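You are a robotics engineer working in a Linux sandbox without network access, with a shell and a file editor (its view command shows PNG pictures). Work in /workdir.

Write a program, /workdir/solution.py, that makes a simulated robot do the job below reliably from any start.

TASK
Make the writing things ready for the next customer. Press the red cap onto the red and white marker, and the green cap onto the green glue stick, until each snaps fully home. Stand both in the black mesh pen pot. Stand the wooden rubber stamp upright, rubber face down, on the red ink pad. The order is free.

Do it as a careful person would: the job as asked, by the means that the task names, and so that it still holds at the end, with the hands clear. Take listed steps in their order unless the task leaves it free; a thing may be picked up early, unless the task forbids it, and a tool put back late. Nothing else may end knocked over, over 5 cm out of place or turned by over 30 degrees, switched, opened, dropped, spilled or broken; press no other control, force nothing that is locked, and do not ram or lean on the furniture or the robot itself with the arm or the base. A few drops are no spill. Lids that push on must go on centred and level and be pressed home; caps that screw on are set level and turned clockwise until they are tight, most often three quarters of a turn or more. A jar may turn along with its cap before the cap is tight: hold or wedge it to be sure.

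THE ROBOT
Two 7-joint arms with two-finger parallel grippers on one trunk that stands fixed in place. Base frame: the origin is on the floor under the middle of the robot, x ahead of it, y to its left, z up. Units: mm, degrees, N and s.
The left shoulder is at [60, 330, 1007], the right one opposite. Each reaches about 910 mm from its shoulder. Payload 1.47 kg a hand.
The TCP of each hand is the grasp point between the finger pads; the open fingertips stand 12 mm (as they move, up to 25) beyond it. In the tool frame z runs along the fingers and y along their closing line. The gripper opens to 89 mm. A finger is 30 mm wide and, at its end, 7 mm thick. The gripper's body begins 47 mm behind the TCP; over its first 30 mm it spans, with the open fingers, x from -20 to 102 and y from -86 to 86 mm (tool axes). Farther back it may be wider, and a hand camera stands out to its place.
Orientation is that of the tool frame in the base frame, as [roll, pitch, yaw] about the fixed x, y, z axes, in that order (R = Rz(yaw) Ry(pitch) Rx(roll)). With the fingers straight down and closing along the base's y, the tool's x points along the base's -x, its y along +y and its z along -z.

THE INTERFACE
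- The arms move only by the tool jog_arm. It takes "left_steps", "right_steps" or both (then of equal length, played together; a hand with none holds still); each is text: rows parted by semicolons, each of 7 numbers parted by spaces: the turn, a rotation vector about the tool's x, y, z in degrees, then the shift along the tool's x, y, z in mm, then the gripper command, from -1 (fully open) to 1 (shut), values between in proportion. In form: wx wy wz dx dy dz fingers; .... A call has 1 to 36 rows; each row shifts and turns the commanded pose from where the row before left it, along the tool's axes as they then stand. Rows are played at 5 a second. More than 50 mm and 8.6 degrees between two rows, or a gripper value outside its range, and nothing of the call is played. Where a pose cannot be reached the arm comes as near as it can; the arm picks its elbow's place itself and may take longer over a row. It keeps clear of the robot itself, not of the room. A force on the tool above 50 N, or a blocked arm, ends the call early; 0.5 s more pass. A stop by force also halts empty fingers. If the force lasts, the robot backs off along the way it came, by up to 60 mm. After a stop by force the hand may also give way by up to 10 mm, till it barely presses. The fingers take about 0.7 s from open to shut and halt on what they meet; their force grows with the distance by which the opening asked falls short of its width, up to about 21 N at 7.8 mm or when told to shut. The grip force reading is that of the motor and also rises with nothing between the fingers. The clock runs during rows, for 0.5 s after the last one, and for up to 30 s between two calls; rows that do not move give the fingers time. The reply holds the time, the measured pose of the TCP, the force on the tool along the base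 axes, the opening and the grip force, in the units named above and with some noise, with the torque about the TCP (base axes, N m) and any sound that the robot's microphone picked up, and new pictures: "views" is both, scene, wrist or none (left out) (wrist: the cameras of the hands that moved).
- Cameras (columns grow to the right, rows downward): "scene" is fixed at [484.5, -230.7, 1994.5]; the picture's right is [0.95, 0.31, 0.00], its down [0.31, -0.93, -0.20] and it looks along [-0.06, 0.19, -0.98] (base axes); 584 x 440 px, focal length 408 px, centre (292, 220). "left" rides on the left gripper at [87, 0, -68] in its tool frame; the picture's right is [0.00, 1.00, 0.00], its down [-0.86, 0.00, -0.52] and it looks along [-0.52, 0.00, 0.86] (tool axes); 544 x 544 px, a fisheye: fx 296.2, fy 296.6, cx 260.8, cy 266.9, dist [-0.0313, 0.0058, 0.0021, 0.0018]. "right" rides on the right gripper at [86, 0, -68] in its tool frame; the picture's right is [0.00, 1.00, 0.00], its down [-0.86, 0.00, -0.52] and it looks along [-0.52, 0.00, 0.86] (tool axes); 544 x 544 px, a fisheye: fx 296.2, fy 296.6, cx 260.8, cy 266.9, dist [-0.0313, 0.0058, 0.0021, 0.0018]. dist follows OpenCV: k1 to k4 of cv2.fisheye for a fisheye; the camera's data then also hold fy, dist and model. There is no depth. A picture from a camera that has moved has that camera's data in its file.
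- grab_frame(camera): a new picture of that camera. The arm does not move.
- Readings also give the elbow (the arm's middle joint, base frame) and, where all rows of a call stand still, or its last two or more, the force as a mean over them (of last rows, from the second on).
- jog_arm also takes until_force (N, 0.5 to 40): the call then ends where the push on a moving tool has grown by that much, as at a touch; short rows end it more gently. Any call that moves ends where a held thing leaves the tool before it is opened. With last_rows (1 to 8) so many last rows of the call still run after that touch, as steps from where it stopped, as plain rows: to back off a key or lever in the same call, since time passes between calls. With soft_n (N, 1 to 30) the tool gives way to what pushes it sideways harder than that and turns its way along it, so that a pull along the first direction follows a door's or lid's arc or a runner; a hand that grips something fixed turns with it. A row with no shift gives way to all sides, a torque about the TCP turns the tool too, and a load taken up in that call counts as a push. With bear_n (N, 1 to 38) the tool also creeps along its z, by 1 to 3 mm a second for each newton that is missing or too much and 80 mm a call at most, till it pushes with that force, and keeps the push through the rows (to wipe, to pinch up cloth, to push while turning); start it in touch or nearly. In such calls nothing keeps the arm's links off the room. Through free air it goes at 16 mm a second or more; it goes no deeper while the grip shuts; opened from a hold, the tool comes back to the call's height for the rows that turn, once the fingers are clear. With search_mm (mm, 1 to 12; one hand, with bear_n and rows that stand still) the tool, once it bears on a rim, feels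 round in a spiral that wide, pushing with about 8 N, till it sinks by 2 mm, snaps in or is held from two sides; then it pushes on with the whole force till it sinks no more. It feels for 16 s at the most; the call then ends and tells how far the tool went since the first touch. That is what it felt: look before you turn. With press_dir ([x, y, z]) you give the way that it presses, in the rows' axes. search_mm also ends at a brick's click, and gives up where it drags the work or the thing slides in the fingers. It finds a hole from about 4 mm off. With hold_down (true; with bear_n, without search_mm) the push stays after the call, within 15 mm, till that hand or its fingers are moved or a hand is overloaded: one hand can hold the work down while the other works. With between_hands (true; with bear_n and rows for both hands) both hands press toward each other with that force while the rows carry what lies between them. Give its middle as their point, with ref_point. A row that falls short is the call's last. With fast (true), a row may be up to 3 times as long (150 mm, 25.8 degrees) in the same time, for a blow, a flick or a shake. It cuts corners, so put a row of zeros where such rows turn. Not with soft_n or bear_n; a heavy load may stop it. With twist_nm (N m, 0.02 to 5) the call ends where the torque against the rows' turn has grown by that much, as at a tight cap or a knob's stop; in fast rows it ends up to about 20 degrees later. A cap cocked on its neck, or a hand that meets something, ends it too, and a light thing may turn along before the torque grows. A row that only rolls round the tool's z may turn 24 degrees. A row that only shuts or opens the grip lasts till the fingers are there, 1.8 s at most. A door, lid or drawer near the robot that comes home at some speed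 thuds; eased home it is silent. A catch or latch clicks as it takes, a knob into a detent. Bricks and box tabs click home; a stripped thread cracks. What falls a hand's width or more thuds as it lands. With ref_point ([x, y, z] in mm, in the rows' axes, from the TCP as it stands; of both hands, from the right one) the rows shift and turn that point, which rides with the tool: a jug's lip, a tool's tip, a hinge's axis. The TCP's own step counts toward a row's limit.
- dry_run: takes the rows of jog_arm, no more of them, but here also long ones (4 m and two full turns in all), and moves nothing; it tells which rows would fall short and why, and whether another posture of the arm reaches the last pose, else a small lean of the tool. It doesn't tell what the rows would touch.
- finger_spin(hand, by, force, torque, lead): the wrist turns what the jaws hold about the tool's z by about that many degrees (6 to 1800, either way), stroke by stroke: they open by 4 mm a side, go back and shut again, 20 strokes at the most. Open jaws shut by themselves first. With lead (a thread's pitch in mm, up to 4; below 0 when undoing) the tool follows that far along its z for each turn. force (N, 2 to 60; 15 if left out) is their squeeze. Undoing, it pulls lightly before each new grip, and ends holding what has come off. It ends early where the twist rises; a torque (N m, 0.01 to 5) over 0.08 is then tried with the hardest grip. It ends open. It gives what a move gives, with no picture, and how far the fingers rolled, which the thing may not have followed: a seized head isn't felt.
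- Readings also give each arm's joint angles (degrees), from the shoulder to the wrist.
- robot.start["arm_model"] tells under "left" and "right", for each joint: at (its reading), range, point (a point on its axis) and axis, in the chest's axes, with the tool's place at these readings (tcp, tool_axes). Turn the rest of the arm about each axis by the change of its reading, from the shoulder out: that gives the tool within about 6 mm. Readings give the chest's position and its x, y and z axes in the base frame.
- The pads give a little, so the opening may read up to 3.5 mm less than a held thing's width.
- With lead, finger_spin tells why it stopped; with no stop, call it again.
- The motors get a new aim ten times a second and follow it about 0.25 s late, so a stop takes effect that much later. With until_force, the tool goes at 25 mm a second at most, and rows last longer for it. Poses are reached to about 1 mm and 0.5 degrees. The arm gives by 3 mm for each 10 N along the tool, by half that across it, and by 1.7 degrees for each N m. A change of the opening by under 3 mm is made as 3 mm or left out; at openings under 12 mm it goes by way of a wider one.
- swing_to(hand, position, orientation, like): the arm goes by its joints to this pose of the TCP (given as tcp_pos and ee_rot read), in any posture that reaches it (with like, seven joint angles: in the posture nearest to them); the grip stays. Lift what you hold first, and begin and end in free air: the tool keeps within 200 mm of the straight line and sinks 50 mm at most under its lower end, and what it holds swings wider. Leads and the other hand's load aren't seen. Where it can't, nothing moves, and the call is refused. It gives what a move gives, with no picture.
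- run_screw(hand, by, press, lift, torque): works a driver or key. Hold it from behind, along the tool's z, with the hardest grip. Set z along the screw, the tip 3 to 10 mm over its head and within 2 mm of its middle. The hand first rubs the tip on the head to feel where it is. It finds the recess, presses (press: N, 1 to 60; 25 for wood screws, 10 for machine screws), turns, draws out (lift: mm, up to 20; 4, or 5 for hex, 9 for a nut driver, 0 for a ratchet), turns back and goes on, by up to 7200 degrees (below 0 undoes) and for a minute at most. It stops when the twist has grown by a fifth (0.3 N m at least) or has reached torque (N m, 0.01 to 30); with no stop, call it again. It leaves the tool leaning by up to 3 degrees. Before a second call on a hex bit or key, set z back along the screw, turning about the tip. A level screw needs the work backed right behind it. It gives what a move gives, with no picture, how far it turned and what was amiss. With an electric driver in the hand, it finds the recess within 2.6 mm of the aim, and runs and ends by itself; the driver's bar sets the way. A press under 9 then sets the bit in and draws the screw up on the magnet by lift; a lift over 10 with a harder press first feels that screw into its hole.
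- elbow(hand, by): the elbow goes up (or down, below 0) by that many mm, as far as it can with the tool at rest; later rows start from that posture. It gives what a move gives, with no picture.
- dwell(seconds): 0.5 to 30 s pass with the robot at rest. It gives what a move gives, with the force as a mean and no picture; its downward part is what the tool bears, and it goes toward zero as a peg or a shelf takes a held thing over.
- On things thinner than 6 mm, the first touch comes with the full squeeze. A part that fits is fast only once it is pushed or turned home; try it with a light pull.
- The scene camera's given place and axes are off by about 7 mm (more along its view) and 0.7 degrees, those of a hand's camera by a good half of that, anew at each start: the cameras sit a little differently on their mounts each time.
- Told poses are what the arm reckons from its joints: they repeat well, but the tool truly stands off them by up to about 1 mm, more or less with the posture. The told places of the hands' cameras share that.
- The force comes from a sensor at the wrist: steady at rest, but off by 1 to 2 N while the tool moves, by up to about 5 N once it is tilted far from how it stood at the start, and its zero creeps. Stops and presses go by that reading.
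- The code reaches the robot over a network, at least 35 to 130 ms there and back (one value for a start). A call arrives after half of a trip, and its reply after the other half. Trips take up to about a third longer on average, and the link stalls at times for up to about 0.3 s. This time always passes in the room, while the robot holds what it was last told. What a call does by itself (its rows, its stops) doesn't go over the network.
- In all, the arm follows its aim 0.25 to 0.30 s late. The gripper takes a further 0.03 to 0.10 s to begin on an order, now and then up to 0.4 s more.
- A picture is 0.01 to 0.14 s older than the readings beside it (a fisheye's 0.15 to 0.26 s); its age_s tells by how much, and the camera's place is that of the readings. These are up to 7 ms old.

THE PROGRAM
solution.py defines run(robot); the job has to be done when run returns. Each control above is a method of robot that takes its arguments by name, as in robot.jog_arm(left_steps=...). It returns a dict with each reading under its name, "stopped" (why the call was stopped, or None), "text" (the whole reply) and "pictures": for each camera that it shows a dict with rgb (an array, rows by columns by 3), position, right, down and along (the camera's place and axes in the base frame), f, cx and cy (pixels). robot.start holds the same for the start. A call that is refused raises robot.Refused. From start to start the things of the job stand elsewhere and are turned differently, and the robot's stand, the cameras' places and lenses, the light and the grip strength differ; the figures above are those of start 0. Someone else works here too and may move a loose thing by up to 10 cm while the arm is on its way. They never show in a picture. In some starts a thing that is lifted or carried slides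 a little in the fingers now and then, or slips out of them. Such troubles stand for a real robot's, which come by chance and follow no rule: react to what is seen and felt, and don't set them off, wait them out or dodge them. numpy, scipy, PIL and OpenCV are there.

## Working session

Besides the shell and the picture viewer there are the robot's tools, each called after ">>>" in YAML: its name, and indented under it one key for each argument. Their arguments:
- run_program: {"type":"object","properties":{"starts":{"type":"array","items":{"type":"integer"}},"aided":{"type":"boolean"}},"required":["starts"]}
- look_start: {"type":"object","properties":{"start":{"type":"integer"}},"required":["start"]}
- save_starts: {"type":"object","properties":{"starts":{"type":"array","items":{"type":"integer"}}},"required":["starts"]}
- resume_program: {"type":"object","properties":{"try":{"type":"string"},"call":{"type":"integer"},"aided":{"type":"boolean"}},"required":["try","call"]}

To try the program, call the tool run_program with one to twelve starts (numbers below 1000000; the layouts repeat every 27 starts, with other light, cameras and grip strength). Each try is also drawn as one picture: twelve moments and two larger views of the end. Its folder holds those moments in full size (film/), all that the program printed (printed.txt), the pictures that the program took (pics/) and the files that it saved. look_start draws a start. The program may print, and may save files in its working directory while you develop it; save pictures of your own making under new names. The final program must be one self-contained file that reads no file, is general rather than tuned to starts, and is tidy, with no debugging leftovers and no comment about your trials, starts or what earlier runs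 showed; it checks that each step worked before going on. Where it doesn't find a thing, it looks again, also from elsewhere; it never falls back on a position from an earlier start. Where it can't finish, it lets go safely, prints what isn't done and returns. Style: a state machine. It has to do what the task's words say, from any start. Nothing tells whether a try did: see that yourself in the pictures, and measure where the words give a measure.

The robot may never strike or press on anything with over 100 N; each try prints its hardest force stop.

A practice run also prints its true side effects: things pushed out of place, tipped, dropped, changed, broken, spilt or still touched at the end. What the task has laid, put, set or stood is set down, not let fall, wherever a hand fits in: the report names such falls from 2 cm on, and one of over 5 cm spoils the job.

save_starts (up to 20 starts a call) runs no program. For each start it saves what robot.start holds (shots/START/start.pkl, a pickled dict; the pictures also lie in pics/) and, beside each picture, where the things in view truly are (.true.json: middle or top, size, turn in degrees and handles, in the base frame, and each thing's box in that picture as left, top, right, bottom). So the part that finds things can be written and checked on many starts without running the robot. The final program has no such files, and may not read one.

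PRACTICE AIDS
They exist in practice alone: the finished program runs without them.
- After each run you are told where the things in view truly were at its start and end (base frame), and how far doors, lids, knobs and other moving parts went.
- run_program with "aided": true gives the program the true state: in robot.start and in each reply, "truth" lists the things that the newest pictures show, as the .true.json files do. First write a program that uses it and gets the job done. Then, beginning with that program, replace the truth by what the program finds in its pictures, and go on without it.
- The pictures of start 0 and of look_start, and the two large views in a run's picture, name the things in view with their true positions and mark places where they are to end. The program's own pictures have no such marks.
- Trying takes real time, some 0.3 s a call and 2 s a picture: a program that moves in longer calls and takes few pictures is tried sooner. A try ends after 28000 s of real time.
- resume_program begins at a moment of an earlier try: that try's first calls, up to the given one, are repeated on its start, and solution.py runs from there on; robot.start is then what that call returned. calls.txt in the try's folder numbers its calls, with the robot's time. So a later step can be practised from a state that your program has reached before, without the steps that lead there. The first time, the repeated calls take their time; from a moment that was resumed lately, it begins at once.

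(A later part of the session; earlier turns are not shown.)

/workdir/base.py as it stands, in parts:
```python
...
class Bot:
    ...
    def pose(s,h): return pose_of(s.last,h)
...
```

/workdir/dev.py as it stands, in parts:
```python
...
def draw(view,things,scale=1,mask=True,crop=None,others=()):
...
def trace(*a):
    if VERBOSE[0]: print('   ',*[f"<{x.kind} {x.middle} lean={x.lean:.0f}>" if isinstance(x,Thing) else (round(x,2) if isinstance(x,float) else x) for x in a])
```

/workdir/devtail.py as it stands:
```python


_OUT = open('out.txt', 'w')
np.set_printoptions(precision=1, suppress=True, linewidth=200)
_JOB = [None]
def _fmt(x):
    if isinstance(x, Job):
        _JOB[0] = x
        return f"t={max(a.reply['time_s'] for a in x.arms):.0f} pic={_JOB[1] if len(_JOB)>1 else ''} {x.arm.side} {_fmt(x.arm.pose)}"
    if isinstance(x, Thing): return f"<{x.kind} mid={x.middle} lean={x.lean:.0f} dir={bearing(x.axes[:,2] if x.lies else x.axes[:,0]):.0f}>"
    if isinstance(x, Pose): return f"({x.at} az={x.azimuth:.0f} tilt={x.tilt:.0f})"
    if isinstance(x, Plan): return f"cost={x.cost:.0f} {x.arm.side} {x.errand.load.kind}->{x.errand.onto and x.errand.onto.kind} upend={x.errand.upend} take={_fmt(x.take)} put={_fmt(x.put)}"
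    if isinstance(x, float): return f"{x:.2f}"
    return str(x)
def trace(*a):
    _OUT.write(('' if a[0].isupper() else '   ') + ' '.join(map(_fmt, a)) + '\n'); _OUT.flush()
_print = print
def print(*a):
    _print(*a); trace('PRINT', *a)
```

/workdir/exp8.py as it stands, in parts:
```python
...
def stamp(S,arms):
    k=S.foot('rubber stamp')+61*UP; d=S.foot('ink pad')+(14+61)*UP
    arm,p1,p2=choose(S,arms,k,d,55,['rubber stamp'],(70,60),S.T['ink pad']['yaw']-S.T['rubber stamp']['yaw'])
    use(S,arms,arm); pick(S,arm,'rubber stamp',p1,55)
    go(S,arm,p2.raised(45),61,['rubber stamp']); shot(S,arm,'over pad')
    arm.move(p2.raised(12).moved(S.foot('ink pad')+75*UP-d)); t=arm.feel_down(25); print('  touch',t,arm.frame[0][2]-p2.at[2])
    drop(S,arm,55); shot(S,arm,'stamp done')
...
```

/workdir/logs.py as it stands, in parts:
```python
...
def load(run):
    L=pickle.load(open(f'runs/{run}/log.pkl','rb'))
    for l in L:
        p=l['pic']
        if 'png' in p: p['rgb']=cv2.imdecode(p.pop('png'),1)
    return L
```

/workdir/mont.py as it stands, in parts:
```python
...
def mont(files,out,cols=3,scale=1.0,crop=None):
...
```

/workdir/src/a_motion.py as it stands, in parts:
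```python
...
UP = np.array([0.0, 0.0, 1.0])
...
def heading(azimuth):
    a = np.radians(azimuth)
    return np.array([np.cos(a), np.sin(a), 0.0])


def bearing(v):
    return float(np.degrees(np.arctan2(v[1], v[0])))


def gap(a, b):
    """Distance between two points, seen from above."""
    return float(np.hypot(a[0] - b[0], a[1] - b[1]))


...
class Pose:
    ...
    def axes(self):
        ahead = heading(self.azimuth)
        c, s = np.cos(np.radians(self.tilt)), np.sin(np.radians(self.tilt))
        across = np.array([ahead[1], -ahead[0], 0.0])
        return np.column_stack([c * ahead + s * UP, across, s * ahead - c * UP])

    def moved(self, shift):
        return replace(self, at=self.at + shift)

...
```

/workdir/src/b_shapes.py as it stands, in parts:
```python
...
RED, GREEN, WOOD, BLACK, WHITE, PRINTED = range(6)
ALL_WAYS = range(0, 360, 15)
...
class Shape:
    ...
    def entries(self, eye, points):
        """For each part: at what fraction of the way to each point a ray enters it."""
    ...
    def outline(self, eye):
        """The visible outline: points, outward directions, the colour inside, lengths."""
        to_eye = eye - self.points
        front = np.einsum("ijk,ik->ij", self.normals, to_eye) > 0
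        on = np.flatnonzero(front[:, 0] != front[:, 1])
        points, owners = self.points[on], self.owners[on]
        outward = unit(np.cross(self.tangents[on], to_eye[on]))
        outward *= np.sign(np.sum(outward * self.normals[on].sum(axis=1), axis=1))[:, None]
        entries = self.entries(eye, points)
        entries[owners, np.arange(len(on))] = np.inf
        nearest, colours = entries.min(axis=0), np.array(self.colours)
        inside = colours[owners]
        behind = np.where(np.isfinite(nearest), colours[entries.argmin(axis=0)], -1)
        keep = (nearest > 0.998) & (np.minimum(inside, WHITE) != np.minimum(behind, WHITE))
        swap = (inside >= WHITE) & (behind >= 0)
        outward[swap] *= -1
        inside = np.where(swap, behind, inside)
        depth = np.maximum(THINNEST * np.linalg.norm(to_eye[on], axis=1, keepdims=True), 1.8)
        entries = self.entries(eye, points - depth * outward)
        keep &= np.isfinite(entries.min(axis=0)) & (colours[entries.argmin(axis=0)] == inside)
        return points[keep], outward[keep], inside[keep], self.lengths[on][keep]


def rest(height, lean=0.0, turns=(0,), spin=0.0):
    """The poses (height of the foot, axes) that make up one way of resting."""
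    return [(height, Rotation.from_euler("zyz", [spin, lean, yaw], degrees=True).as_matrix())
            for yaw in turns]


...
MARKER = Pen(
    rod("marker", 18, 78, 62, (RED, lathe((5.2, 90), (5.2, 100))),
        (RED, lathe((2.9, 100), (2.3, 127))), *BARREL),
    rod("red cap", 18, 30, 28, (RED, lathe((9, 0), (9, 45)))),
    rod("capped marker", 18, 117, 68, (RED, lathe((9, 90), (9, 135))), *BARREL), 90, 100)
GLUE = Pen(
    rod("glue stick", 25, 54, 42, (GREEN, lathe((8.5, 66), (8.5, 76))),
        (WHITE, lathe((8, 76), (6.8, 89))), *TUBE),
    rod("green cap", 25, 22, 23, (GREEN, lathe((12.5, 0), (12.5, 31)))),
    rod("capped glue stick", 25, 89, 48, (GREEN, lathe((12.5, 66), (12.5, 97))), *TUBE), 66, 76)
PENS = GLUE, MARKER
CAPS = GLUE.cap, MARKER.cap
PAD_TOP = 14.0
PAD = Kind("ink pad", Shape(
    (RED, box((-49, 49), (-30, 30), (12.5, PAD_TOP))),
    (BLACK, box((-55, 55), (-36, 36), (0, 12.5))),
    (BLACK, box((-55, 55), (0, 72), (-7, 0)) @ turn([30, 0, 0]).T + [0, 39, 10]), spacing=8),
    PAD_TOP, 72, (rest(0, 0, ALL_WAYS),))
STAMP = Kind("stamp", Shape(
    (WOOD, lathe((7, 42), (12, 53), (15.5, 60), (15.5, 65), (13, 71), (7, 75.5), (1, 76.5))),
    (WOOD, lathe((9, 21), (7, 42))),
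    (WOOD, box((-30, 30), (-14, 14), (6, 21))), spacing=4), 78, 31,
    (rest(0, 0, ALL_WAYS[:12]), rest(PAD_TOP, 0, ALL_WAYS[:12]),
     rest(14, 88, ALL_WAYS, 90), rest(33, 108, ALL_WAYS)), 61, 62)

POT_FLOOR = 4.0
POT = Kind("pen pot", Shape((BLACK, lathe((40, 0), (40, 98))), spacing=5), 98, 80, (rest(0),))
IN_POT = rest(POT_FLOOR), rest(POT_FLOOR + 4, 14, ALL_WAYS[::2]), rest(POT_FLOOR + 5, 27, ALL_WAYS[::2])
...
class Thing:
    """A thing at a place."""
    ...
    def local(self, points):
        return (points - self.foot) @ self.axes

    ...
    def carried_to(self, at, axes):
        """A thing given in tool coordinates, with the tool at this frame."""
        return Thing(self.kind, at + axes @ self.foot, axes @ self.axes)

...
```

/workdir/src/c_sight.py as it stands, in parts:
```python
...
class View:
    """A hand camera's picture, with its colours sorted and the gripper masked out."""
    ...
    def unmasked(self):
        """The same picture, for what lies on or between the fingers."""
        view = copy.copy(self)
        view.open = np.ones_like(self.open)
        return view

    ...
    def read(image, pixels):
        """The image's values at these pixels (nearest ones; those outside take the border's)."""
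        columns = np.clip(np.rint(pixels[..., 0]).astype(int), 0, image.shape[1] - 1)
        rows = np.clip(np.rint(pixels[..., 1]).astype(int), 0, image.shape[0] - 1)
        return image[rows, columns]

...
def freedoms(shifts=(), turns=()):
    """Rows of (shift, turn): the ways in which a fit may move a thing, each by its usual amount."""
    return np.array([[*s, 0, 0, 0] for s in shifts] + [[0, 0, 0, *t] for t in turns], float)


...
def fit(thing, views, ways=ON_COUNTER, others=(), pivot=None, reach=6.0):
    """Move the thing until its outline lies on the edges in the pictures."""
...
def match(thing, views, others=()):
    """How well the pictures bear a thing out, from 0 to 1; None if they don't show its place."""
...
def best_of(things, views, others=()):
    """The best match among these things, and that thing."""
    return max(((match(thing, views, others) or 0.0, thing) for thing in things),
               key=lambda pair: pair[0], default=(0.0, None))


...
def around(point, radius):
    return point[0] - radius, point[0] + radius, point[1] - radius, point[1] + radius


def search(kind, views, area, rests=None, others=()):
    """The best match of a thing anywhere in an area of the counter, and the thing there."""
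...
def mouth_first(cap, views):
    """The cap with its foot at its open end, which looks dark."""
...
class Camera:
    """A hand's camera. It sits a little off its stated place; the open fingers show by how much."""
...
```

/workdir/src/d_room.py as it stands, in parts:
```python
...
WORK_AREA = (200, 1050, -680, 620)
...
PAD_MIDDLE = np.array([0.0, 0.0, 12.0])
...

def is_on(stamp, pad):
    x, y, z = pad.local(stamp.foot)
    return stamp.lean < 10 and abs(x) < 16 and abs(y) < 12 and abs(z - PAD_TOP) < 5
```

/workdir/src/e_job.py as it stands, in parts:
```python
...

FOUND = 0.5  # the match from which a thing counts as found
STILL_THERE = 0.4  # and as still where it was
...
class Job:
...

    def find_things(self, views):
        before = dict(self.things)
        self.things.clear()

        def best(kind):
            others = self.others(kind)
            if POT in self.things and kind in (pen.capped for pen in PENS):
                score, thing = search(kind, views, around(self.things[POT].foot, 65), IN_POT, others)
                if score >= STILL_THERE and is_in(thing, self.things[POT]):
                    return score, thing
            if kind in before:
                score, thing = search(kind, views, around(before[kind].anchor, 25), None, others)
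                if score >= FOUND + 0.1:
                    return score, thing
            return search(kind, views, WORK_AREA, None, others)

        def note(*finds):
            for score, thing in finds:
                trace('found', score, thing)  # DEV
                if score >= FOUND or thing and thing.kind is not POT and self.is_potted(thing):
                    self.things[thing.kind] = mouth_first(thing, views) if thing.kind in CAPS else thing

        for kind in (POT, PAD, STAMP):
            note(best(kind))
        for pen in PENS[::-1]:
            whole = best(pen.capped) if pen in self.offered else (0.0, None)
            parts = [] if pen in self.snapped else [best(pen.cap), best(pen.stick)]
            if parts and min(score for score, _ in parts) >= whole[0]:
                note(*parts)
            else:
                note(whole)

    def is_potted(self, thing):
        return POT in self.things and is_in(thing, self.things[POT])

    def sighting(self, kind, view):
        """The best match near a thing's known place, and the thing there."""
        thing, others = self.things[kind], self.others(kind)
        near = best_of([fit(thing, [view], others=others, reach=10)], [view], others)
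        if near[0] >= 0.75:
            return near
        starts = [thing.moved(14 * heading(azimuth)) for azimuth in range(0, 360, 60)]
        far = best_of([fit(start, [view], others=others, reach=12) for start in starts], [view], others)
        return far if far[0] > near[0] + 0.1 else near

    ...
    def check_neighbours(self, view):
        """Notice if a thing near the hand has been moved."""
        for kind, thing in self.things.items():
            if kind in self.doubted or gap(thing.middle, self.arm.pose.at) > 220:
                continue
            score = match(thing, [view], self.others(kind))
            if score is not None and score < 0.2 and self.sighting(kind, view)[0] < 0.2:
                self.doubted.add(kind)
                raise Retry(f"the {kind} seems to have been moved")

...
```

```bash
cd /workdir; head -150 runs/014_start0/out.txt | cut -c1-200
```

```text
SURVEY t=0 pic= left ([ 388.6   50.6 1296.8] az=-180 tilt=0)
   found 0.93 <pen pot mid=[531.7 -27.1 959. ] lean=0 dir=-4>
   found 0.78 <ink pad mid=[ 570.8 -281.3  917. ] lean=0 dir=165>
   found 0.65 <stamp mid=[ 777.4 -326.9  949. ] lean=0 dir=174>
   found 0.82 <red cap mid=[417.4 199.6 932.5] lean=0 dir=-16>
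   found 0.69 <marker mid=[434.6 100.6 919. ] lean=90 dir=180>
   found 0.85 <green cap mid=[ 428.5 -249.7  925.5] lean=0 dir=-4>
   found 0.58 <glue stick mid=[390.9 -67.4 954.5] lean=0 dir=-0>
CHOOSE t=48 pic= left ([ 400.  430. 1250.] az=15 tilt=31)
   plan cost=13 right stamp->ink pad upend=False take=([ 772.5 -326.9  982. ] az=0 tilt=24) put=([ 566.  -280.5  996. ] az=-10 tilt=24)
TAKE t=48 pic= right ([ 400. -430. 1250.] az=-15 tilt=31)
   refit stamp 0.93 [ 1.5 -0.3  0. ]
   load stamp 0.92 0.49 0.22 30.70
CARRY t=98 pic= right ([ 774.  -327.2 1032. ] az=0 tilt=24)
   load stamp 0.87 0.71 0.73 30.70
   refit ink pad 0.68 [ 1.2 -0.9  0. ]
SET_DOWN t=105 pic= right ([ 567.1 -281.3 1050.3] az=-10 tilt=24)
   touch True -0.30 [ 0.2 -0.1  0. ]
   refit stamp 0.90 [ 0.5 -0.7  0. ]
CHOOSE t=114 pic= right ([ 567.1 -281.3 1046.3] az=-10 tilt=24)
   plan cost=4 right green cap->glue stick upend=False take=([ 428.5 -249.7  944. ] az=12 tilt=0) put=([ 390.9  -67.4 1021.5] az=38 tilt=0)
TAKE t=114 pic= right ([ 567.1 -281.3 1046.3] az=-10 tilt=24)
   refit green cap 0.93 [1.3 0.4 0. ]
   load green cap 0.83 1.73 3.16 23.90
CARRY t=135 pic= right ([ 429.7 -249.3  994. ] az=12 tilt=0)
PRINT Starting over from a fresh look: the right arm stopped: stopped in row 10 (right hand): the held thing left the tool; the commanded pose is now the measured one.
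RECOVER t=137 pic= right ([ 392.9  -68.7 1054. ] az=38 tilt=-0)
SURVEY t=141 pic= right ([ 392.9  -68.7 1100. ] az=38 tilt=-0)
   found 0.93 <pen pot mid=[532.4 -27.6 959. ] lean=0 dir=-2>
   found 0.80 <ink pad mid=[ 571.5 -280.1  917. ] lean=0 dir=166>
   found 0.76 <stamp mid=[ 572.4 -290.7  949. ] lean=0 dir=168>
   found 0.83 <red cap mid=[417.7 201.2 932.5] lean=0 dir=2>
   found 0.70 <marker mid=[434.5  99.4 919. ] lean=90 dir=178>
   found 0.76 <green cap mid=[ 404.7 -145.3  925.5] lean=0 dir=-5>
   found 0.67 <glue stick mid=[390.7 -67.6 954.5] lean=0 dir=0>
CHOOSE t=180 pic= right ([ 400. -430. 1250.] az=-15 tilt=31)
   plan cost=0 right stamp->ink pad upend=False take=([ 572.4 -290.7  983. ] az=4 tilt=0) put=([ 571.5 -280.1  997. ] az=6 tilt=0)
TAKE t=180 pic= right ([ 400. -430. 1250.] az=-15 tilt=31)
   refit stamp 0.79 [-12.2   7.8   0. ]
   load stamp 0.85 15.99 0.33 30.70
CARRY t=205 pic= right ([ 560.2 -282.9 1033. ] az=4 tilt=0)
   load stamp 0.76 3.29 1.92 30.70
   refit ink pad 0.67 [ 0.2 -1.5  0. ]
SET_DOWN t=213 pic= right ([ 560.  -282.7 1040.5] az=6 tilt=-0)
   touch True -3.70 [-0.1  0.1  0.1]
   refit stamp 0.95 [0.3 0.4 0. ]
CHOOSE t=224 pic= right ([ 560.  -282.7 1100. ] az=6 tilt=0)
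   plan cost=4 left green cap->glue stick upend=False take=([ 404.7 -145.3  944. ] az=-54 tilt=0) put=([ 390.7  -67.6 1021.5] az=-50 tilt=0)
TAKE t=229 pic= left ([ 400.  430. 1250.] az=15 tilt=31)
   refit green cap 0.98 [2.1 0.8 0. ]
   load green cap 0.95 1.52 1.53 23.90
CARRY t=250 pic= left ([ 406.8 -144.6  994. ] az=-54 tilt=0)
   load green cap 0.95 1.57 0.85 23.90
   refit glue stick 0.82 [1.3 0.8 0. ]
SET_DOWN t=255 pic= left ([ 392.1  -66.9 1055.2] az=-50 tilt=0)
   touch False 0.00 [-0.3  0.4  0. ]
SEAT t=259 pic= left ([ 392.1  -66.9 1021.7] az=-50 tilt=0)
   seat 24.80
   seat 24.80
PRESS t=270 pic= left ([392.  -66.8 990. ] az=40 tilt=0)
   cap top 0.50 [-0.4  0.3  0.4]
   pressed snap -1.40 [-1.4  1.6 24. ]
CHOOSE t=287 pic= left ([ 392.   -66.8 1053.5] az=40 tilt=0)
   plan cost=23 right capped glue stick->pen pot upend=False take=([ 392.   -66.8 1011. ] az=38 tilt=0) put=([ 524.7  -32.1 1015. ] az=33 tilt=0)
TAKE t=295 pic= right ([ 400. -430. 1250.] az=-15 tilt=31)
   refit capped glue stick 0.77 [ 0.8 -1.1  0. ]
   load capped glue stick 0.86 2.19 1.43 24.50
CARRY t=313 pic= right ([ 392.7  -67.9 1061. ] az=38 tilt=0)
   load capped glue stick 0.69 2.72 0.79 24.50
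   refit pen pot 0.96 [1.5 0.7 0. ]
SET_DOWN t=321 pic= right ([ 526.1  -31.5 1130.8] az=33 tilt=0)
   touch True -0.20 [-0.1 -0.1  0.3]
   refit capped glue stick 0.90 [-1.  -0.8  0. ]
CHOOSE t=333 pic= right ([ 526.1  -31.5 1064.8] az=33 tilt=0)
   plan cost=4 left marker->None upend=True take=([426.7  99.7 936.7] az=-2 tilt=60) put=([457.7  87.2 981.3] az=-2 tilt=-30)
TAKE t=340 pic= left ([ 400.  430. 1250.] az=15 tilt=31)
   refit marker 0.90 [0.5 1.1 0. ]
   load marker 0.59 1.19 1.74 17.70
CARRY t=360 pic= left ([427.2 100.5 986.7] az=-0 tilt=60)
   load marker 0.62 0.40 0.41 17.70
SET_DOWN t=368 pic= left ([ 458.5   87.2 1013.4] az=-2 tilt=-30)
   touch True 1.11 [-0.2  0.1  0.5]
   refit marker 0.94 [-2.   0.4  0. ]
CHOOSE t=379 pic= left ([ 458.5   87.2 1100. ] az=-2 tilt=0)
   plan cost=4 left red cap->marker upend=False take=([417.7 201.2 952. ] az=-20 tilt=0) put=([ 438.    88.4 1053.5] az=-123 tilt=0)
TAKE t=379 pic= left ([ 458.5   87.2 1100. ] az=-2 tilt=0)
   refit red cap 0.99 [ 0.6 -0.6  0. ]
   load red cap 0.93 0.28 1.01 17.70
CARRY t=398 pic= left ([ 418.3  200.6 1002. ] az=-20 tilt=0)
   load red cap 0.98 0.05 1.33 17.70
   refit marker 0.90 [2.8 1.6 0. ]
SET_DOWN t=407 pic= left ([ 440.7   89.8 1100.4] az=-123 tilt=0)
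   touch False 0.00 [-0.5  0.3 -0.2]
SEAT t=412 pic= left ([ 440.7   89.8 1052.9] az=-123 tilt=0)
   seat 18.00
   seat 18.00
PRESS t=423 pic= left ([ 440.8   90.  1014. ] az=-33 tilt=0)
   cap top 0.80 [-0.5  0.6  0.6]
   pressed snap -0.70 [-0.8  2.  19.6]
CHOOSE t=438 pic= left ([ 440.8   90.  1091.5] az=-33 tilt=0)
   plan cost=-5 right capped marker->pen pot upend=False take=([ 439.2   88.1 1038.7] az=48 tilt=12) put=([ 550.   -17.8 1042.7] az=32 tilt=12)
TAKE t=444 pic= right ([ 400. -430. 1250.] az=-15 tilt=31)
   refit capped marker 0.91 [-1.  -1.1  0. ]
   load capped marker 0.89 2.02 0.09 17.70
CARRY t=464 pic= right ([ 438.2   87.  1090. ] az=48 tilt=12)
   load capped marker 0.85 8.42 15.26 17.70
PRINT Starting over from a fresh look: the capped glue stick seems to have been moved.
RECOVER t=468 pic= right ([ 550.   -17.8 1157.8] az=32 tilt=12)
SURVEY t=480 pic= right ([ 438.2   87.  1100. ] az=48 tilt=12)
   found 0.85 <pen pot mid=[531.6 -27.5 959. ] lean=0 dir=1>
   found 0.65 <ink pad mid=[ 570.6 -280.6  917. ] lean=0 dir=165>
   found 0.79 <stamp mid=[ 572.7 -283.2  949. ] lean=0 dir=172>
   found 0.76 <capped marker mid=[437.8  86.8 977.5] lean=0 dir=1>
   found 0.81 <capped glue stick mid=[523.2 -32.5 962.5] lean=0 dir=4>
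CHOOSE t=517 pic= right ([ 400. -430. 1250.] az=-15 tilt=31)
   plan cost=0 right stamp->ink pad upend=False take=([ 572.7 -283.2  983. ] az=5 tilt=0) put=([ 570.6 -280.6  997. ] az=6 tilt=0)
TAKE t=517 pic= right ([ 400. -430. 1250.] az=-15 tilt=31)
   refit stamp 0.76 [-13.1   1.3   0. ]
   load stamp 0.86 15.22 1.44 30.70
CARRY t=550 pic= right ([ 559.6 -281.9 1033. ] az=5 tilt=0)
   load stamp 0.83 2.26 1.54 30.70
   refit ink pad 0.69 [ 0.7 -0.4  0. ]
SET_DOWN t=558 pic= right ([ 558.9 -282.  1041.4] az=6 tilt=-1)
   touch True -3.81 [-0.3 -0.2  0.1]
   refit stamp 0.96 [1.  0.7 0. ]
CHOOSE t=570 pic= right ([ 558.9 -282.  1100. ] az=6 tilt=0)
   plan cost=-3 right capped marker->pen pot upend=False take=([ 436.1   84.9 1038.7] az=48 tilt=12) put=([ 547.7  -18.3 1042.7] az=33 tilt=12)
TAKE t=570 pic= right ([ 558.9 -282.  1100. ] az=6 tilt=0)
   refit capped marker 0.93 [0.6 1.  0. ]
   load capped marker 0.84 5.85 10.93 17.70
CARRY t=591 pic= right ([ 436.8   85.9 1090. ] az=48 tilt=12)
   load capped marker 0.79 0.79 0.58 17.70
   refit pen pot 0.98 [2.7 0.6 0. ]
SET_DOWN t=598 pic= right ([ 545.7  -20.7 1162.3] az=33 tilt=23)
   touch True 88.15 [-0.3 -0.5  0.2]
CARRY t=603 pic= right ([ 545.7  -20.7 1162.3] az=33 tilt=23)
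   load capped marker 0.77 0.32 0.14 17.70
   refit pen pot 0.94 [ 0.1 -0.1  0. ]
SET_DOWN t=610 pic= right ([ 545.8  -20.8 1162.3] az=33 tilt=23)
   touch True 88.15 [-0.2 -0.4 -0.2]
CARRY t=614 pic= right ([ 545.8  -20.8 1162.3] az=33 tilt=23)
   load capped marker 0.77 0.65 0.58 17.70
   refit pen pot 0.95 [-0.   0.1  0. ]
SET_DOWN t=621 pic= right ([ 545.7  -20.7 1162.3] az=33 tilt=23)
   touch True 88.25 [-0.3 -0.5 -0.2]
PRINT Starting over from a fresh look: the capped marker did not come to rest as expected.
RECOVER t=625 pic= right ([ 545.7  -20.7 1162.3] az=33 tilt=23)
SURVEY t=636 pic= right ([ 436.8   85.9 1100. ] az=48 tilt=12)
   found 0.92 <pen pot mid=[531.7 -27.  959. ] lean=0 dir=-5>
   found 0.74 <ink pad mid=[ 570.6 -280.8  917. ] lean=0 dir=166>
```

View /workdir/runs/014_start0/film.png

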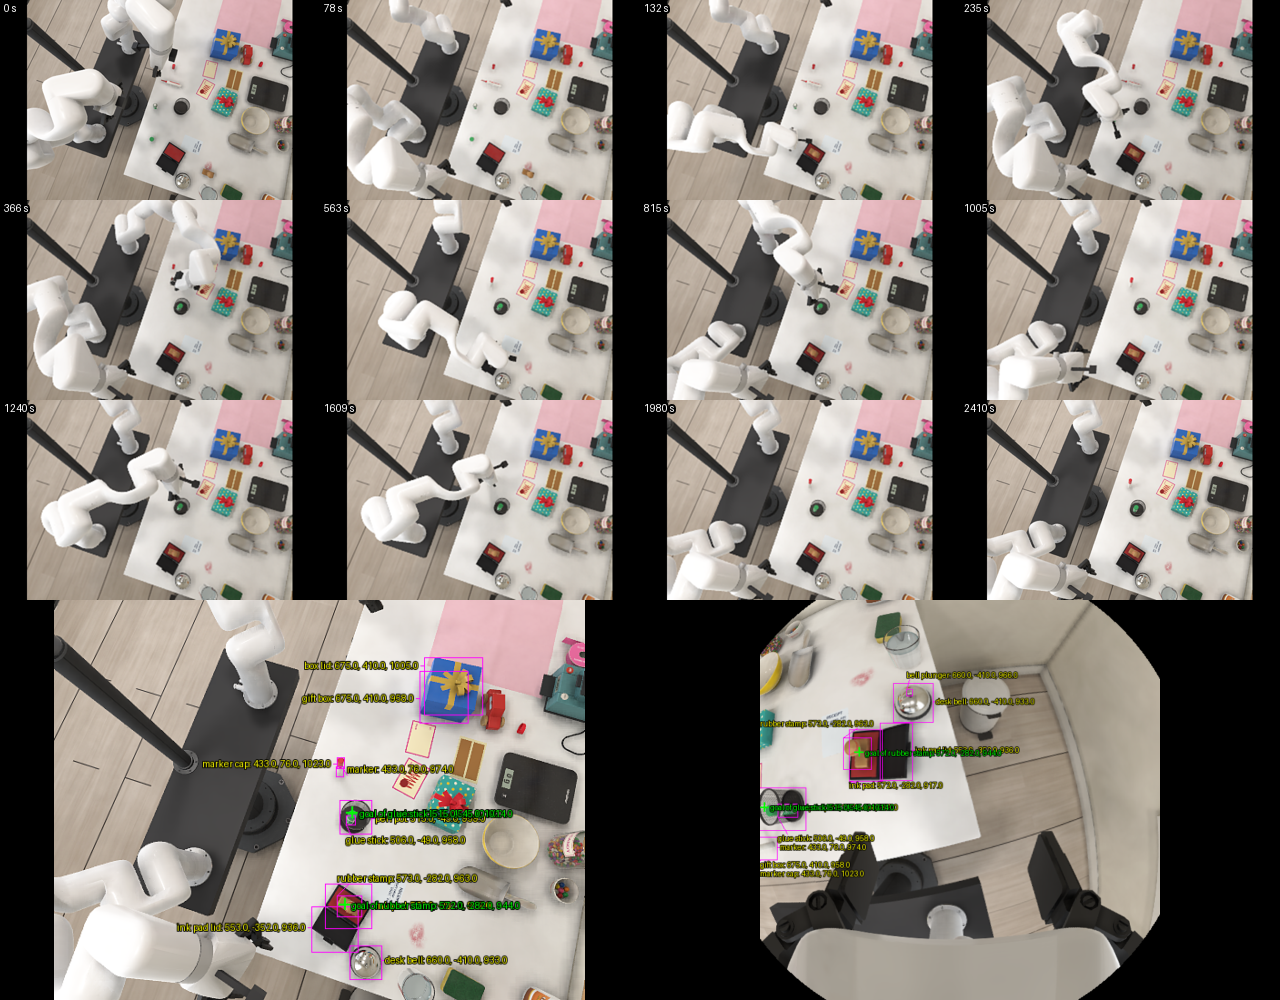

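```bash
cd /workdir && ls runs/014_start0/pics | head -8; ls runs/014_start0/pics | wc -l; grep -n grab_frame runs/014_start0/calls.txt | awk '{print $1,$2,$3,$4,$5,$6}' | sed -n 1,75p | tr '\n' '|'; echo; head -5 runs/014_start0/calls.txt | cut -c1-200; cat runs/014_start0/pics/$(ls runs/014_start0/pics | grep json | sed -n 10p)
```

```text
000_left.json
000_left.png
000_right.json
000_right.png
000_scene.json
000_scene.png
009_left.json
009_left.png
562
7:7 19.7 s grab_frame  |10:10 24.1 s grab_frame  |13:13 28.3 s grab_frame  |18:18 36.3 s grab_frame  |21:21 40.7 s grab_frame  |24:24 45.0 s grab_frame  |31:31 84.0 s grab_frame  |34:34 87.2 s grab_frame  |42:42 98.0 s grab_frame  |45:45 102.1 s grab_frame  |53:53 114.4 s grab_frame  |58:58 120.5 s grab_frame  |61:61 123.9 s grab_frame  |69:69 134.9 s grab_frame  |77:77 150.8 s grab_frame  |80:80 155.1 s grab_frame  |83:83 159.6 s grab_frame  |88:88 167.9 s grab_frame  |91:91 172.3 s grab_frame  |94:94 176.5 s grab_frame  |101:101 190.8 s grab_frame  |104:104 194.0 s grab_frame  |112:112 205.3 s grab_frame  |117:117 209.8 s grab_frame  |126:126 224.4 s grab_frame  |133:133 235.8 s grab_frame  |136:136 239.2 s grab_frame  |144:144 250.3 s grab_frame  |147:147 253.9 s grab_frame  |174:174 300.6 s grab_frame  |177:177 303.5 s grab_frame  |184:184 313.4 s grab_frame  |187:187 317.4 s grab_frame  |195:195 333.3 s grab_frame  |202:202 345.2 s grab_frame  |205:205 348.6 s grab_frame  |213:213 359.8 s grab_frame  |216:216 365.3 s grab_frame  |225:225 378.9 s grab_frame  |230:230 384.0 s grab_frame  |233:233 387.4 s grab_frame  |240:240 397.7 s grab_frame  |243:243 403.9 s grab_frame  |270:270 450.6 s grab_frame  |273:273 453.1 s grab_frame  |281:281 464.6 s grab_frame  |284:284 468.7 s grab_frame  |294:294 489.6 s grab_frame  |297:297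 494.0 s grab_frame  |300:300 498.2 s grab_frame  |305:305 505.5 s grab_frame  |308:308 509.8 s grab_frame  |311:311 514.1 s grab_frame  |318:318 536.2 s grab_frame  |321:321 539.5 s grab_frame  |329:329 550.6 s grab_frame  |334:334 555.1 s grab_frame  |343:343 569.8 s grab_frame  |348:348 577.2 s grab_frame  |351:351 579.6 s grab_frame  |359:359 590.8 s grab_frame  |362:362 594.9 s grab_frame  |372:372 606.8 s grab_frame  |382:382 618.6 s grab_frame  |396:396 646.1 s grab_frame  |399:399 650.5 s grab_frame  |402:402 654.7 s grab_frame  |407:407 662.6 s grab_frame  |410:410 667.0 s grab_frame  |413:413 671.2 s grab_frame  |420:420 695.8 s grab_frame  |423:423 699.1 s grab_frame  |431:431 710.1 s grab_frame  |434:434 713.4 s grab_frame  |439:439 718.1 s grab_frame  |
1 0.8 s jog_arm
2 7.5 s jog_arm
3 8.3 s jog_arm
4 15.0 s jog_arm
5 18.4 s jog_arm
{"position": [822.6, -326.7, 1196.4], "right": [0.004, -1.0, -0.004], "down": [-0.9923, -0.0044, 0.1241], "along": [-0.1241, 0.0035, -0.9923], "f": 296.2, "cx": 260.8, "cy": 266.9, "fy": 296.6, "dist": [-0.0313, 0.0058, 0.0021, 0.0018], "model": "fisheye", "age_s": 0.218}
```

```bash
cd /workdir && df -h . | tail -1; ls runs/014_start0/pics | grep png | sed -n 4,80p | tr '\n' ' '; cat mont.py
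```

```text
/dev/vda        252G  2.6G   79G   4% /
009_left.png 013_left.png 017_left.png 023_right.png 027_right.png 030_right.png 040_right.png 043_right.png 053_right.png 057_right.png 066_right.png 072_right.png 076_right.png 085_right.png 095_left.png 098_left.png 1002_left.png 1007_right.png 1010_right.png 1014_right.png 1021_right.png 1024_right.png 102_left.png 1032_right.png 1035_right.png 1044_right.png 1054_right.png 1069_left.png 1072_left.png 1075_left.png 1080_right.png 1083_right.png 1086_right.png 108_right.png 1093_right.png 1096_right.png 1104_right.png 1110_right.png 1119_right.png 111_right.png 1124_right.png 1127_right.png 1134_right.png 1137_right.png 1142_right.png 114_right.png 1152_right.png 1162_left.png 1165_left.png 1169_left.png 1174_right.png 1177_right.png 1180_right.png 1185_left.png 1188_left.png 1191_left.png 1196_right.png 1199_right.png 1202_right.png 1209_right.png 1212_right.png 1220_right.png 1226_right.png 1233_right.png 1238_left.png 123_right.png 1241_left.png 1244_left.png 1249_right.png 1252_right.png 1255_right.png 1262_right.png 1265_right.png 126_right.png 1273_right.png 1278_right.png 1286_right.png import cv2,sys,numpy as np
def mont(files,out,cols=3,scale=1.0,crop=None):
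    ims=[]
    for f in files:
        im=cv2.imread(f) if isinstance(f,str) else f
        if crop: im=im[crop[1]:crop[3],crop[0]:crop[2]]
        if scale!=1: im=cv2.resize(im,None,fx=scale,fy=scale,interpolation=cv2.INTER_CUBIC if scale>1 else cv2.INTER_AREA)
        im=np.ascontiguousarray(im)
        if isinstance(f,str): cv2.putText(im,f.split('/')[-1][:-4],(3,14),0,0.5,(255,0,255),1)
        ims.append(im)
    H=max(i.shape[0] for i in ims);W=max(i.shape[1] for i in ims)
    ims=[cv2.copyMakeBorder(i,0,H-i.shape[0],0,W-i.shape[1],0) for i in ims]
    while len(ims)%cols: ims.append(np.zeros_like(ims[0]))
    cv2.imwrite(out,np.vstack([np.hstack(ims[r:r+cols]) for r in range(0,len(ims),cols)]))
if __name__=='__main__':
    import argparse
    a=argparse.ArgumentParser();a.add_argument('f',nargs='+');a.add_argument('-o',default='v/m.png');a.add_argument('-c',type=int,default=3);a.add_argument('-s',type=float,default=1);a.add_argument('-k',default=None)
    a=a.parse_args()
    mont(a.f,a.o,a.c,a.s,[int(x) for x in a.k.split(',')] if a.k else None)
```

```bash
cd /workdir && cat >> devtail.py <<'E'
import pickle as _pickle
_SHOTS = []
_view = Camera.view
_shoot = Camera.shoot
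def _pk(t): return None if t is None else (t.kind.name, t.foot, t.axes)
def _shoot2(self):
    shot = _shoot(self); job = _JOB[0]
    _SHOTS.append(dict(side=self.arm.side, tool=shot[1], opening=shot[2], error=self.error.copy(),
                       things=[_pk(t) for t in job.things.values()], held=_pk(job.held)))
    _pickle.dump(_SHOTS, open('shots.pkl', 'wb')); trace('pic', len(_SHOTS) - 1, self.arm.side)
    return shot
Camera.shoot = _shoot2
E
sed -i "s/ pic={_JOB\[1\] if len(_JOB)>1 else ''}//" devtail.py
cat >> dev.py <<'E'
import json,pickle,os
KINDS={k.name:k for k in (PAD,STAMP,POT,*[k for p in PENS for k in (p.stick,p.cap,p.capped)])}
class Run:
    def __init__(s,name):
        s.dir=f'/workdir/runs/{name}'
        s.files=sorted([f for f in glob.glob(s.dir+'/pics/*.png') if not os.path.basename(f).startswith('000_')],key=lambda f:int(os.path.basename(f).split('_')[0]))
        s.meta=pickle.load(open(s.dir+'/shots.pkl','rb')) if os.path.exists(s.dir+'/shots.pkl') else None
    def pic(s,i):
        p=json.load(open(s.files[i][:-4]+'.json')); p['rgb']=cv2.imread(s.files[i])[:,:,::-1].copy(); return p
    def view(s,i,opening=None,last_error=False):
        if s.meta:
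            m=s.meta[i]; err=[x for x in s.meta if x['side']==m['side']][-1]['error'] if last_error else m['error']
            return View(s.pic(i),m['tool'],m['opening'],err)
        side=s.files[i].split('_')[-1][:-4]; n=int(s.dir.split('start')[-1]); st=pickle.load(open(f'/workdir/shots/{n}/start.pkl','rb'))
        p0=st['pictures'][side]; R0=Rotation.from_euler('xyz',st[side+'_ee_rot'],degrees=True).as_matrix(); A0=np.array([p0[k] for k in ('right','down','along')])
        p=s.pic(i); A=np.array([p[k] for k in ('right','down','along')]); R=A.T@(A0@R0); at=np.array(p['position'])-R@(R0.T@(np.array(p0['position'])-st[side+'_tcp_pos']))
        c=pickle.load(open('/workdir/cal012.pkl','rb')); c=c.get(n) or c.get(f'012_start{n}')
        return View(p,(at,R),opening or 88.7,c[side])
    def things(s,i): return {KINDS[n]:Thing(KINDS[n],f,a) for n,f,a in s.meta[i]['things']}
    def held(s,i):
        h=s.meta[i]['held']; return h and Thing(KINDS[h[0]],h[1],h[2]).carried_to(*s.meta[i]['tool'])
E
python - <<'E'
from dev import *
r=Run('014_start0')
mont([r.files[i] for i in (44,45,46,59,60,61)],'v/m.png',3,0.8)
E
```

```text
(no output)
```

View /workdir/v/m.png

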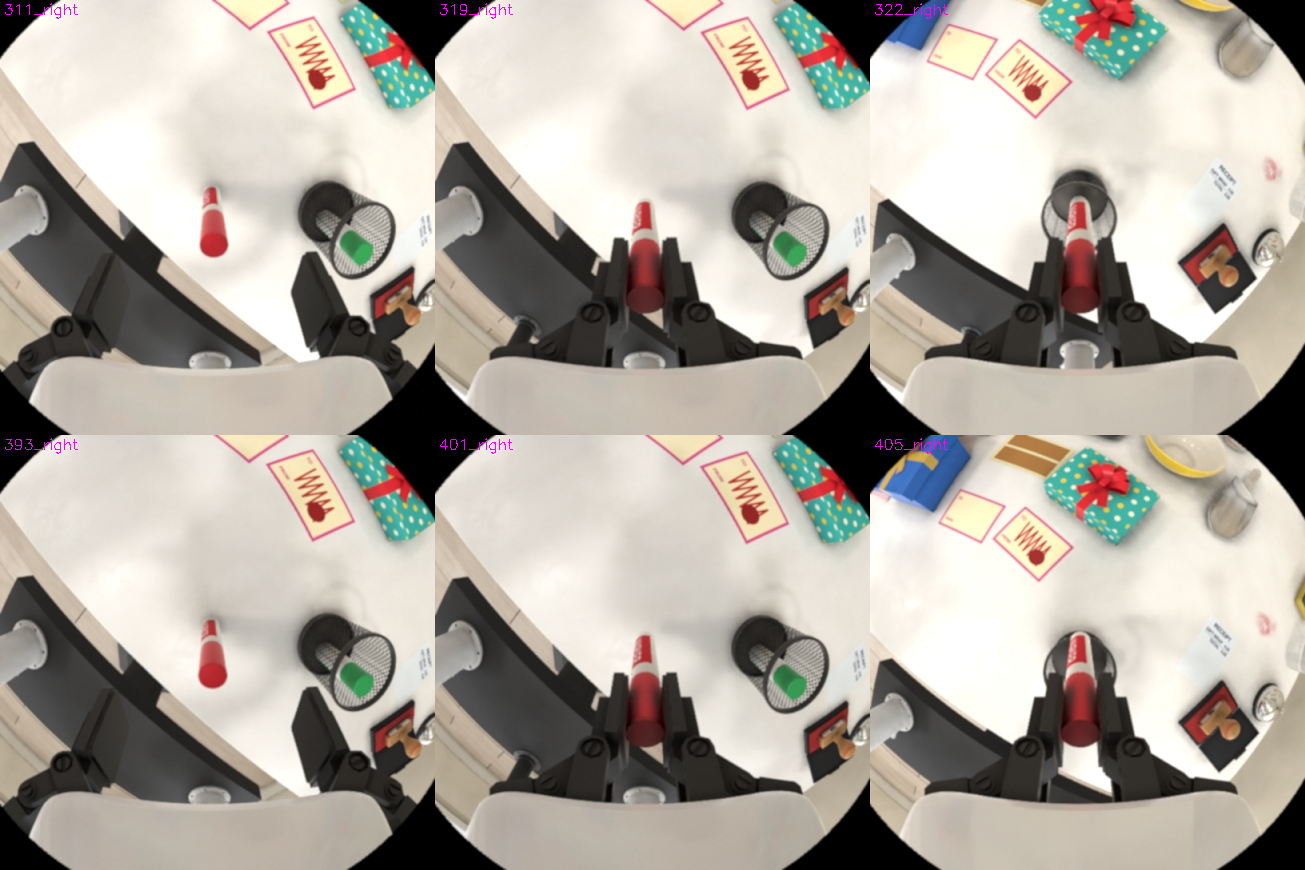

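```bash
cd /workdir && cat > t.py <<'E'
from dev import *
r=Run('014_start0')
ims=[]
for i,tilt in ((45,12),(46,12),(60,12)):
    v=r.view(i,17.7).unmasked(); at,axes=v.tool
    pivot=at+axes@PAD_MIDDLE
    th=Thing(MARKER.capped,pivot-117*UP,np.eye(3))
    az=bearing(axes[:,1])+90
    ways=freedoms([6*UP,2*heading(az)],[4*axes[:,1]])
    f=fit(th,[v],ways,pivot=pivot,reach=8)
    print(match(th,[v]),match(f,[v]),f.lean,f.foot-th.foot)
    starts=[th.moved(-d*UP,s*axes[:,1],pivot) for d in (0,7,14,21) for s in (0,-15,15)]
    sc,g=best_of([fit(s,[v],ways,pivot=pivot,reach=8) for s in starts],[v]); print('  ',sc,g.lean,g.foot-th.foot)
    ims+=[draw(v,[t],3,False,((261,320),80)) for t in (th,f,g)]
mont(ims,'v/m.png',3,0.9)
E
python t.py
```

```text
0.6778711706662662 0.0961123613564502 2.0523927535793134 [-2.   -2.23  0.19]
   0.8477981658833972 10.440706637506786 [-12.71 -14.21  -3.69]
0.637544990085066 0.01051810176742547 2.7792066206871002 [-2.93 -1.89  1.43]
   0.865167653208653 14.169963780494125 [-21.22 -13.69  -3.86]
0.40204219906142463 0.02546522072696994 2.2615667218693924 [-1.36 -1.51  0.89]
   0.8412130610958569 11.365074681005414 [-13.01 -14.52  -3.41]
```

View /workdir/v/m.png

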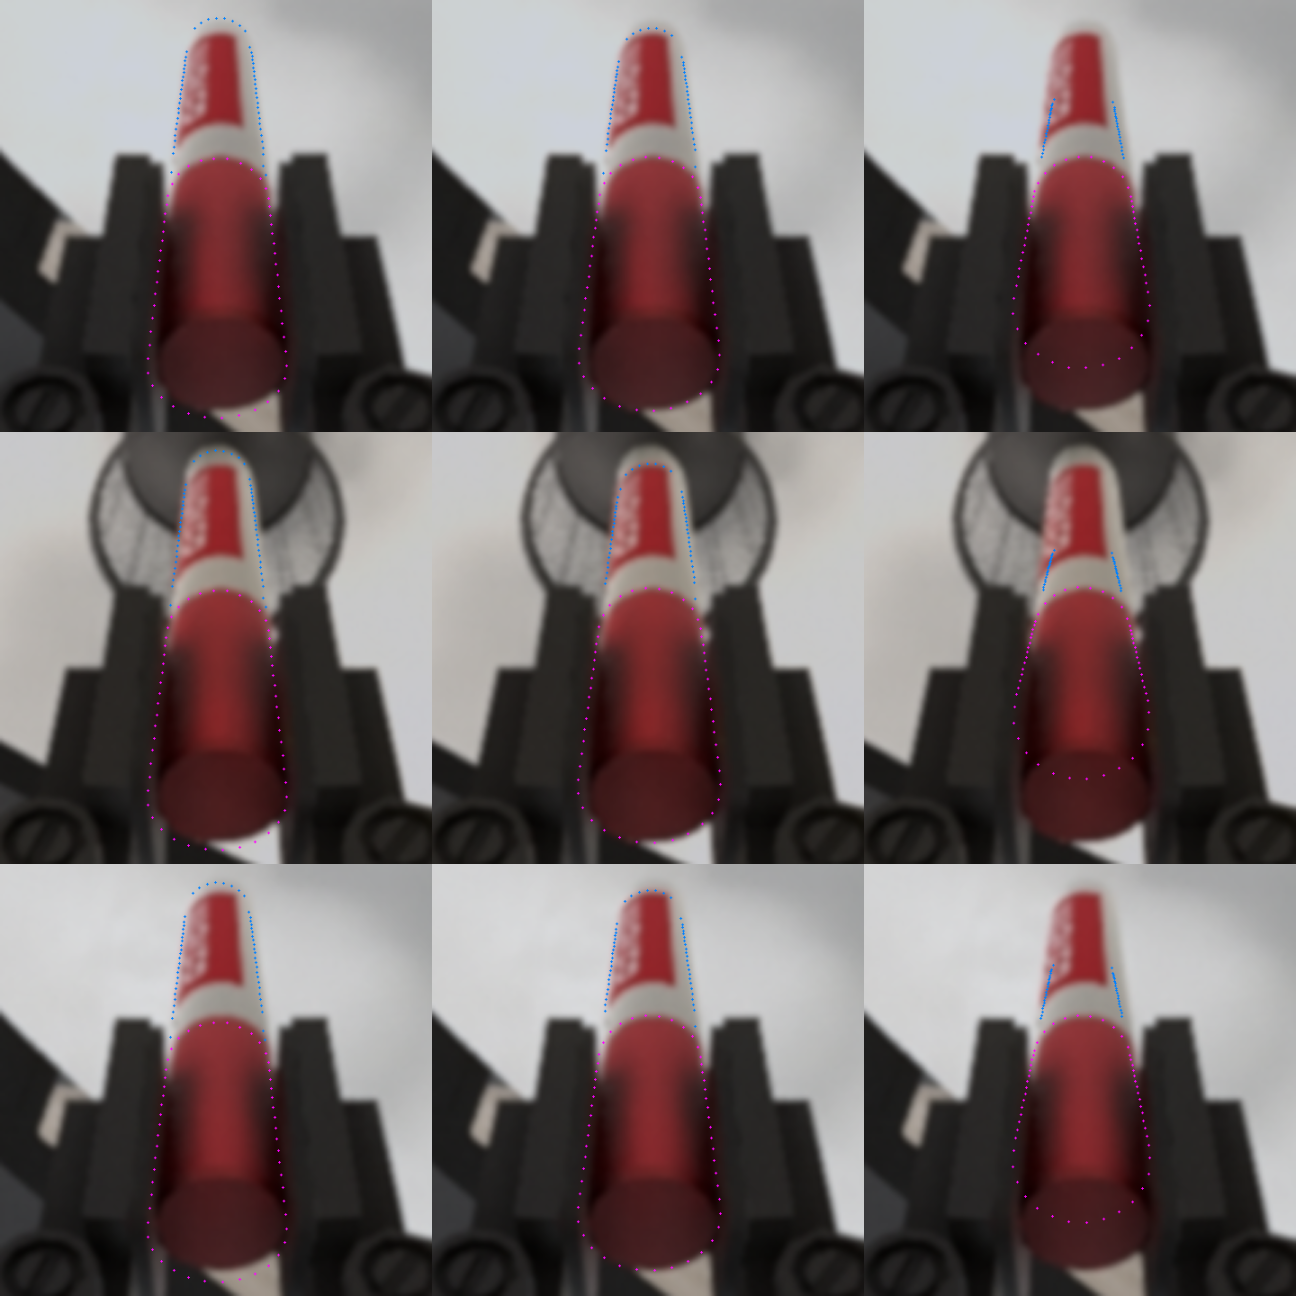

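```bash
cd /workdir && python - <<'E'
p='src/b_shapes.py'; s=open(p).read()
s=s.replace("""        entries = self.entries(eye, points - depth * outward)
""","""        entries = self.entries(eye, points - np.where(inside == WHITE, 2.2, 1)[:, None] * depth * outward)
""")
s=s.replace("""    (rest(0, 0, ALL_WAYS[:12]), rest(PAD_TOP, 0, ALL_WAYS[:12]),
     rest(14, 88, ALL_WAYS, 90), rest(33, 108, ALL_WAYS)), 61, 62)
""","""    (rest(0, 0, ALL_WAYS[:12]), rest(14, 88, ALL_WAYS, 90), rest(33, 108, ALL_WAYS)), 61, 62)
ON_PAD = (rest(PAD_TOP, 0, ALL_WAYS[:12]),)
""")
open(p,'w').write(s)
p='src/e_job.py'; s=open(p).read()
old=s[s.index("    def find_things(self"):s.index("    def sighting(self")]
new='''    def find_things(self, views):
        """Find every thing anew; a cap that has been put on is looked for on its stick and off it."""
        before = dict(self.things)
        self.things.clear()

        def find(*kinds):
            return [self.find(kind, views, before.get(kind)) for kind in kinds]

        def note(finds):
            for score, thing in finds:
                trace('found', score, thing)  # DEV
                if score >= FOUND or thing and self.is_home(thing):
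                    self.things[thing.kind] = mouth_first(thing, views) if thing.kind in CAPS else thing

        for kind in (POT, PAD, STAMP):
            note(find(kind))
        for pen in PENS[::-1]:
            options = [] if pen in self.snapped else [find(pen.cap, pen.stick)]
            options += [find(pen.capped)] if pen in self.offered else []
            note(max(options, key=lambda finds: min(score for score, _ in finds)))

    def find(self, kind, views, last):
        """The best match of a thing: where it belongs, else where it last was, else anywhere."""
        others = self.others(kind)
        home, rests = HOMES.get(kind, (None, None))
        if home in self.things:
            score, thing = search(kind, views, around(self.things[home].foot, 65), rests, others)
            if score >= STILL_THERE and self.is_home(thing):
                return score, thing
        if last:
            score, thing = search(kind, views, around(last.anchor, 25), None, others)
            if score >= FOUND + 0.1:
                return score, thing
        return search(kind, views, WORK_AREA, None, others)

    def is_home(self, thing):
        """Whether a thing rests in the pot or on the pad."""
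        home = self.things.get(HOMES.get(thing.kind, (None,))[0])
        return bool(home) and (is_in if home.kind is POT else is_over)(thing, home)

'''
s=s.replace(old,new)
s=s.replace("""FOUND = 0.5 ""","""HOMES = {STAMP: (PAD, ON_PAD), GLUE.capped: (POT, IN_POT), MARKER.capped: (POT, IN_POT)}

FOUND = 0.5 """)
s=s.replace("if kind in self.doubted or gap(thing.middle, self.arm.pose.at) > 220:","if kind in self.doubted or self.is_home(thing) or gap(thing.middle, self.arm.pose.at) > 220:")
open(p,'w').write(s)
p='src/d_room.py'; s=open(p).read()
s=s.replace('''def is_on(stamp, pad):
    x, y, z = pad.local(stamp.foot)
    return stamp.lean < 10 and abs(x) < 16 and abs(y) < 12 and abs(z - PAD_TOP) < 5
''','''def is_over(stamp, pad, reach=(55, 36)):
    x, y, z = pad.local(stamp.foot)
    return stamp.lean < 10 and abs(x) < reach[0] and abs(y) < reach[1] and abs(z - PAD_TOP) < 5


def is_on(stamp, pad):
    """Whether all of the stamp's face is on the ink."""
    return is_over(stamp, pad, (16, 12))
''')
open(p,'w').write(s)
E
python t.py; cat t_search.py | head -40
```

```text
0.9034518118154473 0.9547268342873596 2.0523927535793134 [-2.   -2.23  0.19]
   0.9583362495842327 0.8923588131806827 [-1.2  -1.34 -1.35]
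0.8809273050223132 0.9229758159959077 2.7792066206871002 [-2.93 -1.89  1.43]
   0.9280488138050715 2.2551755413636547 [-2.45 -1.58  0.77]
0.8093562232443414 0.9510898701660115 2.2615667218693924 [-1.36 -1.51  0.89]
   0.9510898701660115 2.2615667218693924 [-1.36 -1.51  0.89]
from dev import *
import pickle,time
E=pickle.load(open('cal012.pkl','rb'))
names=sys.argv[1].split(',')
for s in map(int,sys.argv[2:]):
    L=logs.load(f'012_start{s}'); V=[mkview(l,E[s][l['cam']]) for l in L[1:7]]; T=L[6]['truth']; out=[]
    for n in names:
        t0=time.time()
        if n not in TN:
            sc,f=search(globals()[n],V,910,(230,1020,-620,480)); out.append(f"{n}: {sc:.2f} {f and f.foot.round()} {f and round(f.lean)}"); continue
        t=truething(T[n]); sc,f=search(t.kind,V,910,(230,1020,-620,480))
        tt=fit(t,V); d=np.linalg.norm(f.anchor-t.anchor)
        out.append(f"{n}: {sc:.2f} (true {match(tt,V):.2f}) d={d:.1f} {time.time()-t0:.0f}s"+(f' WRONG {f.foot} {f.lean:.0f}' if d>8 else ''))
    print(s,' | '.join(out),flush=True)
```

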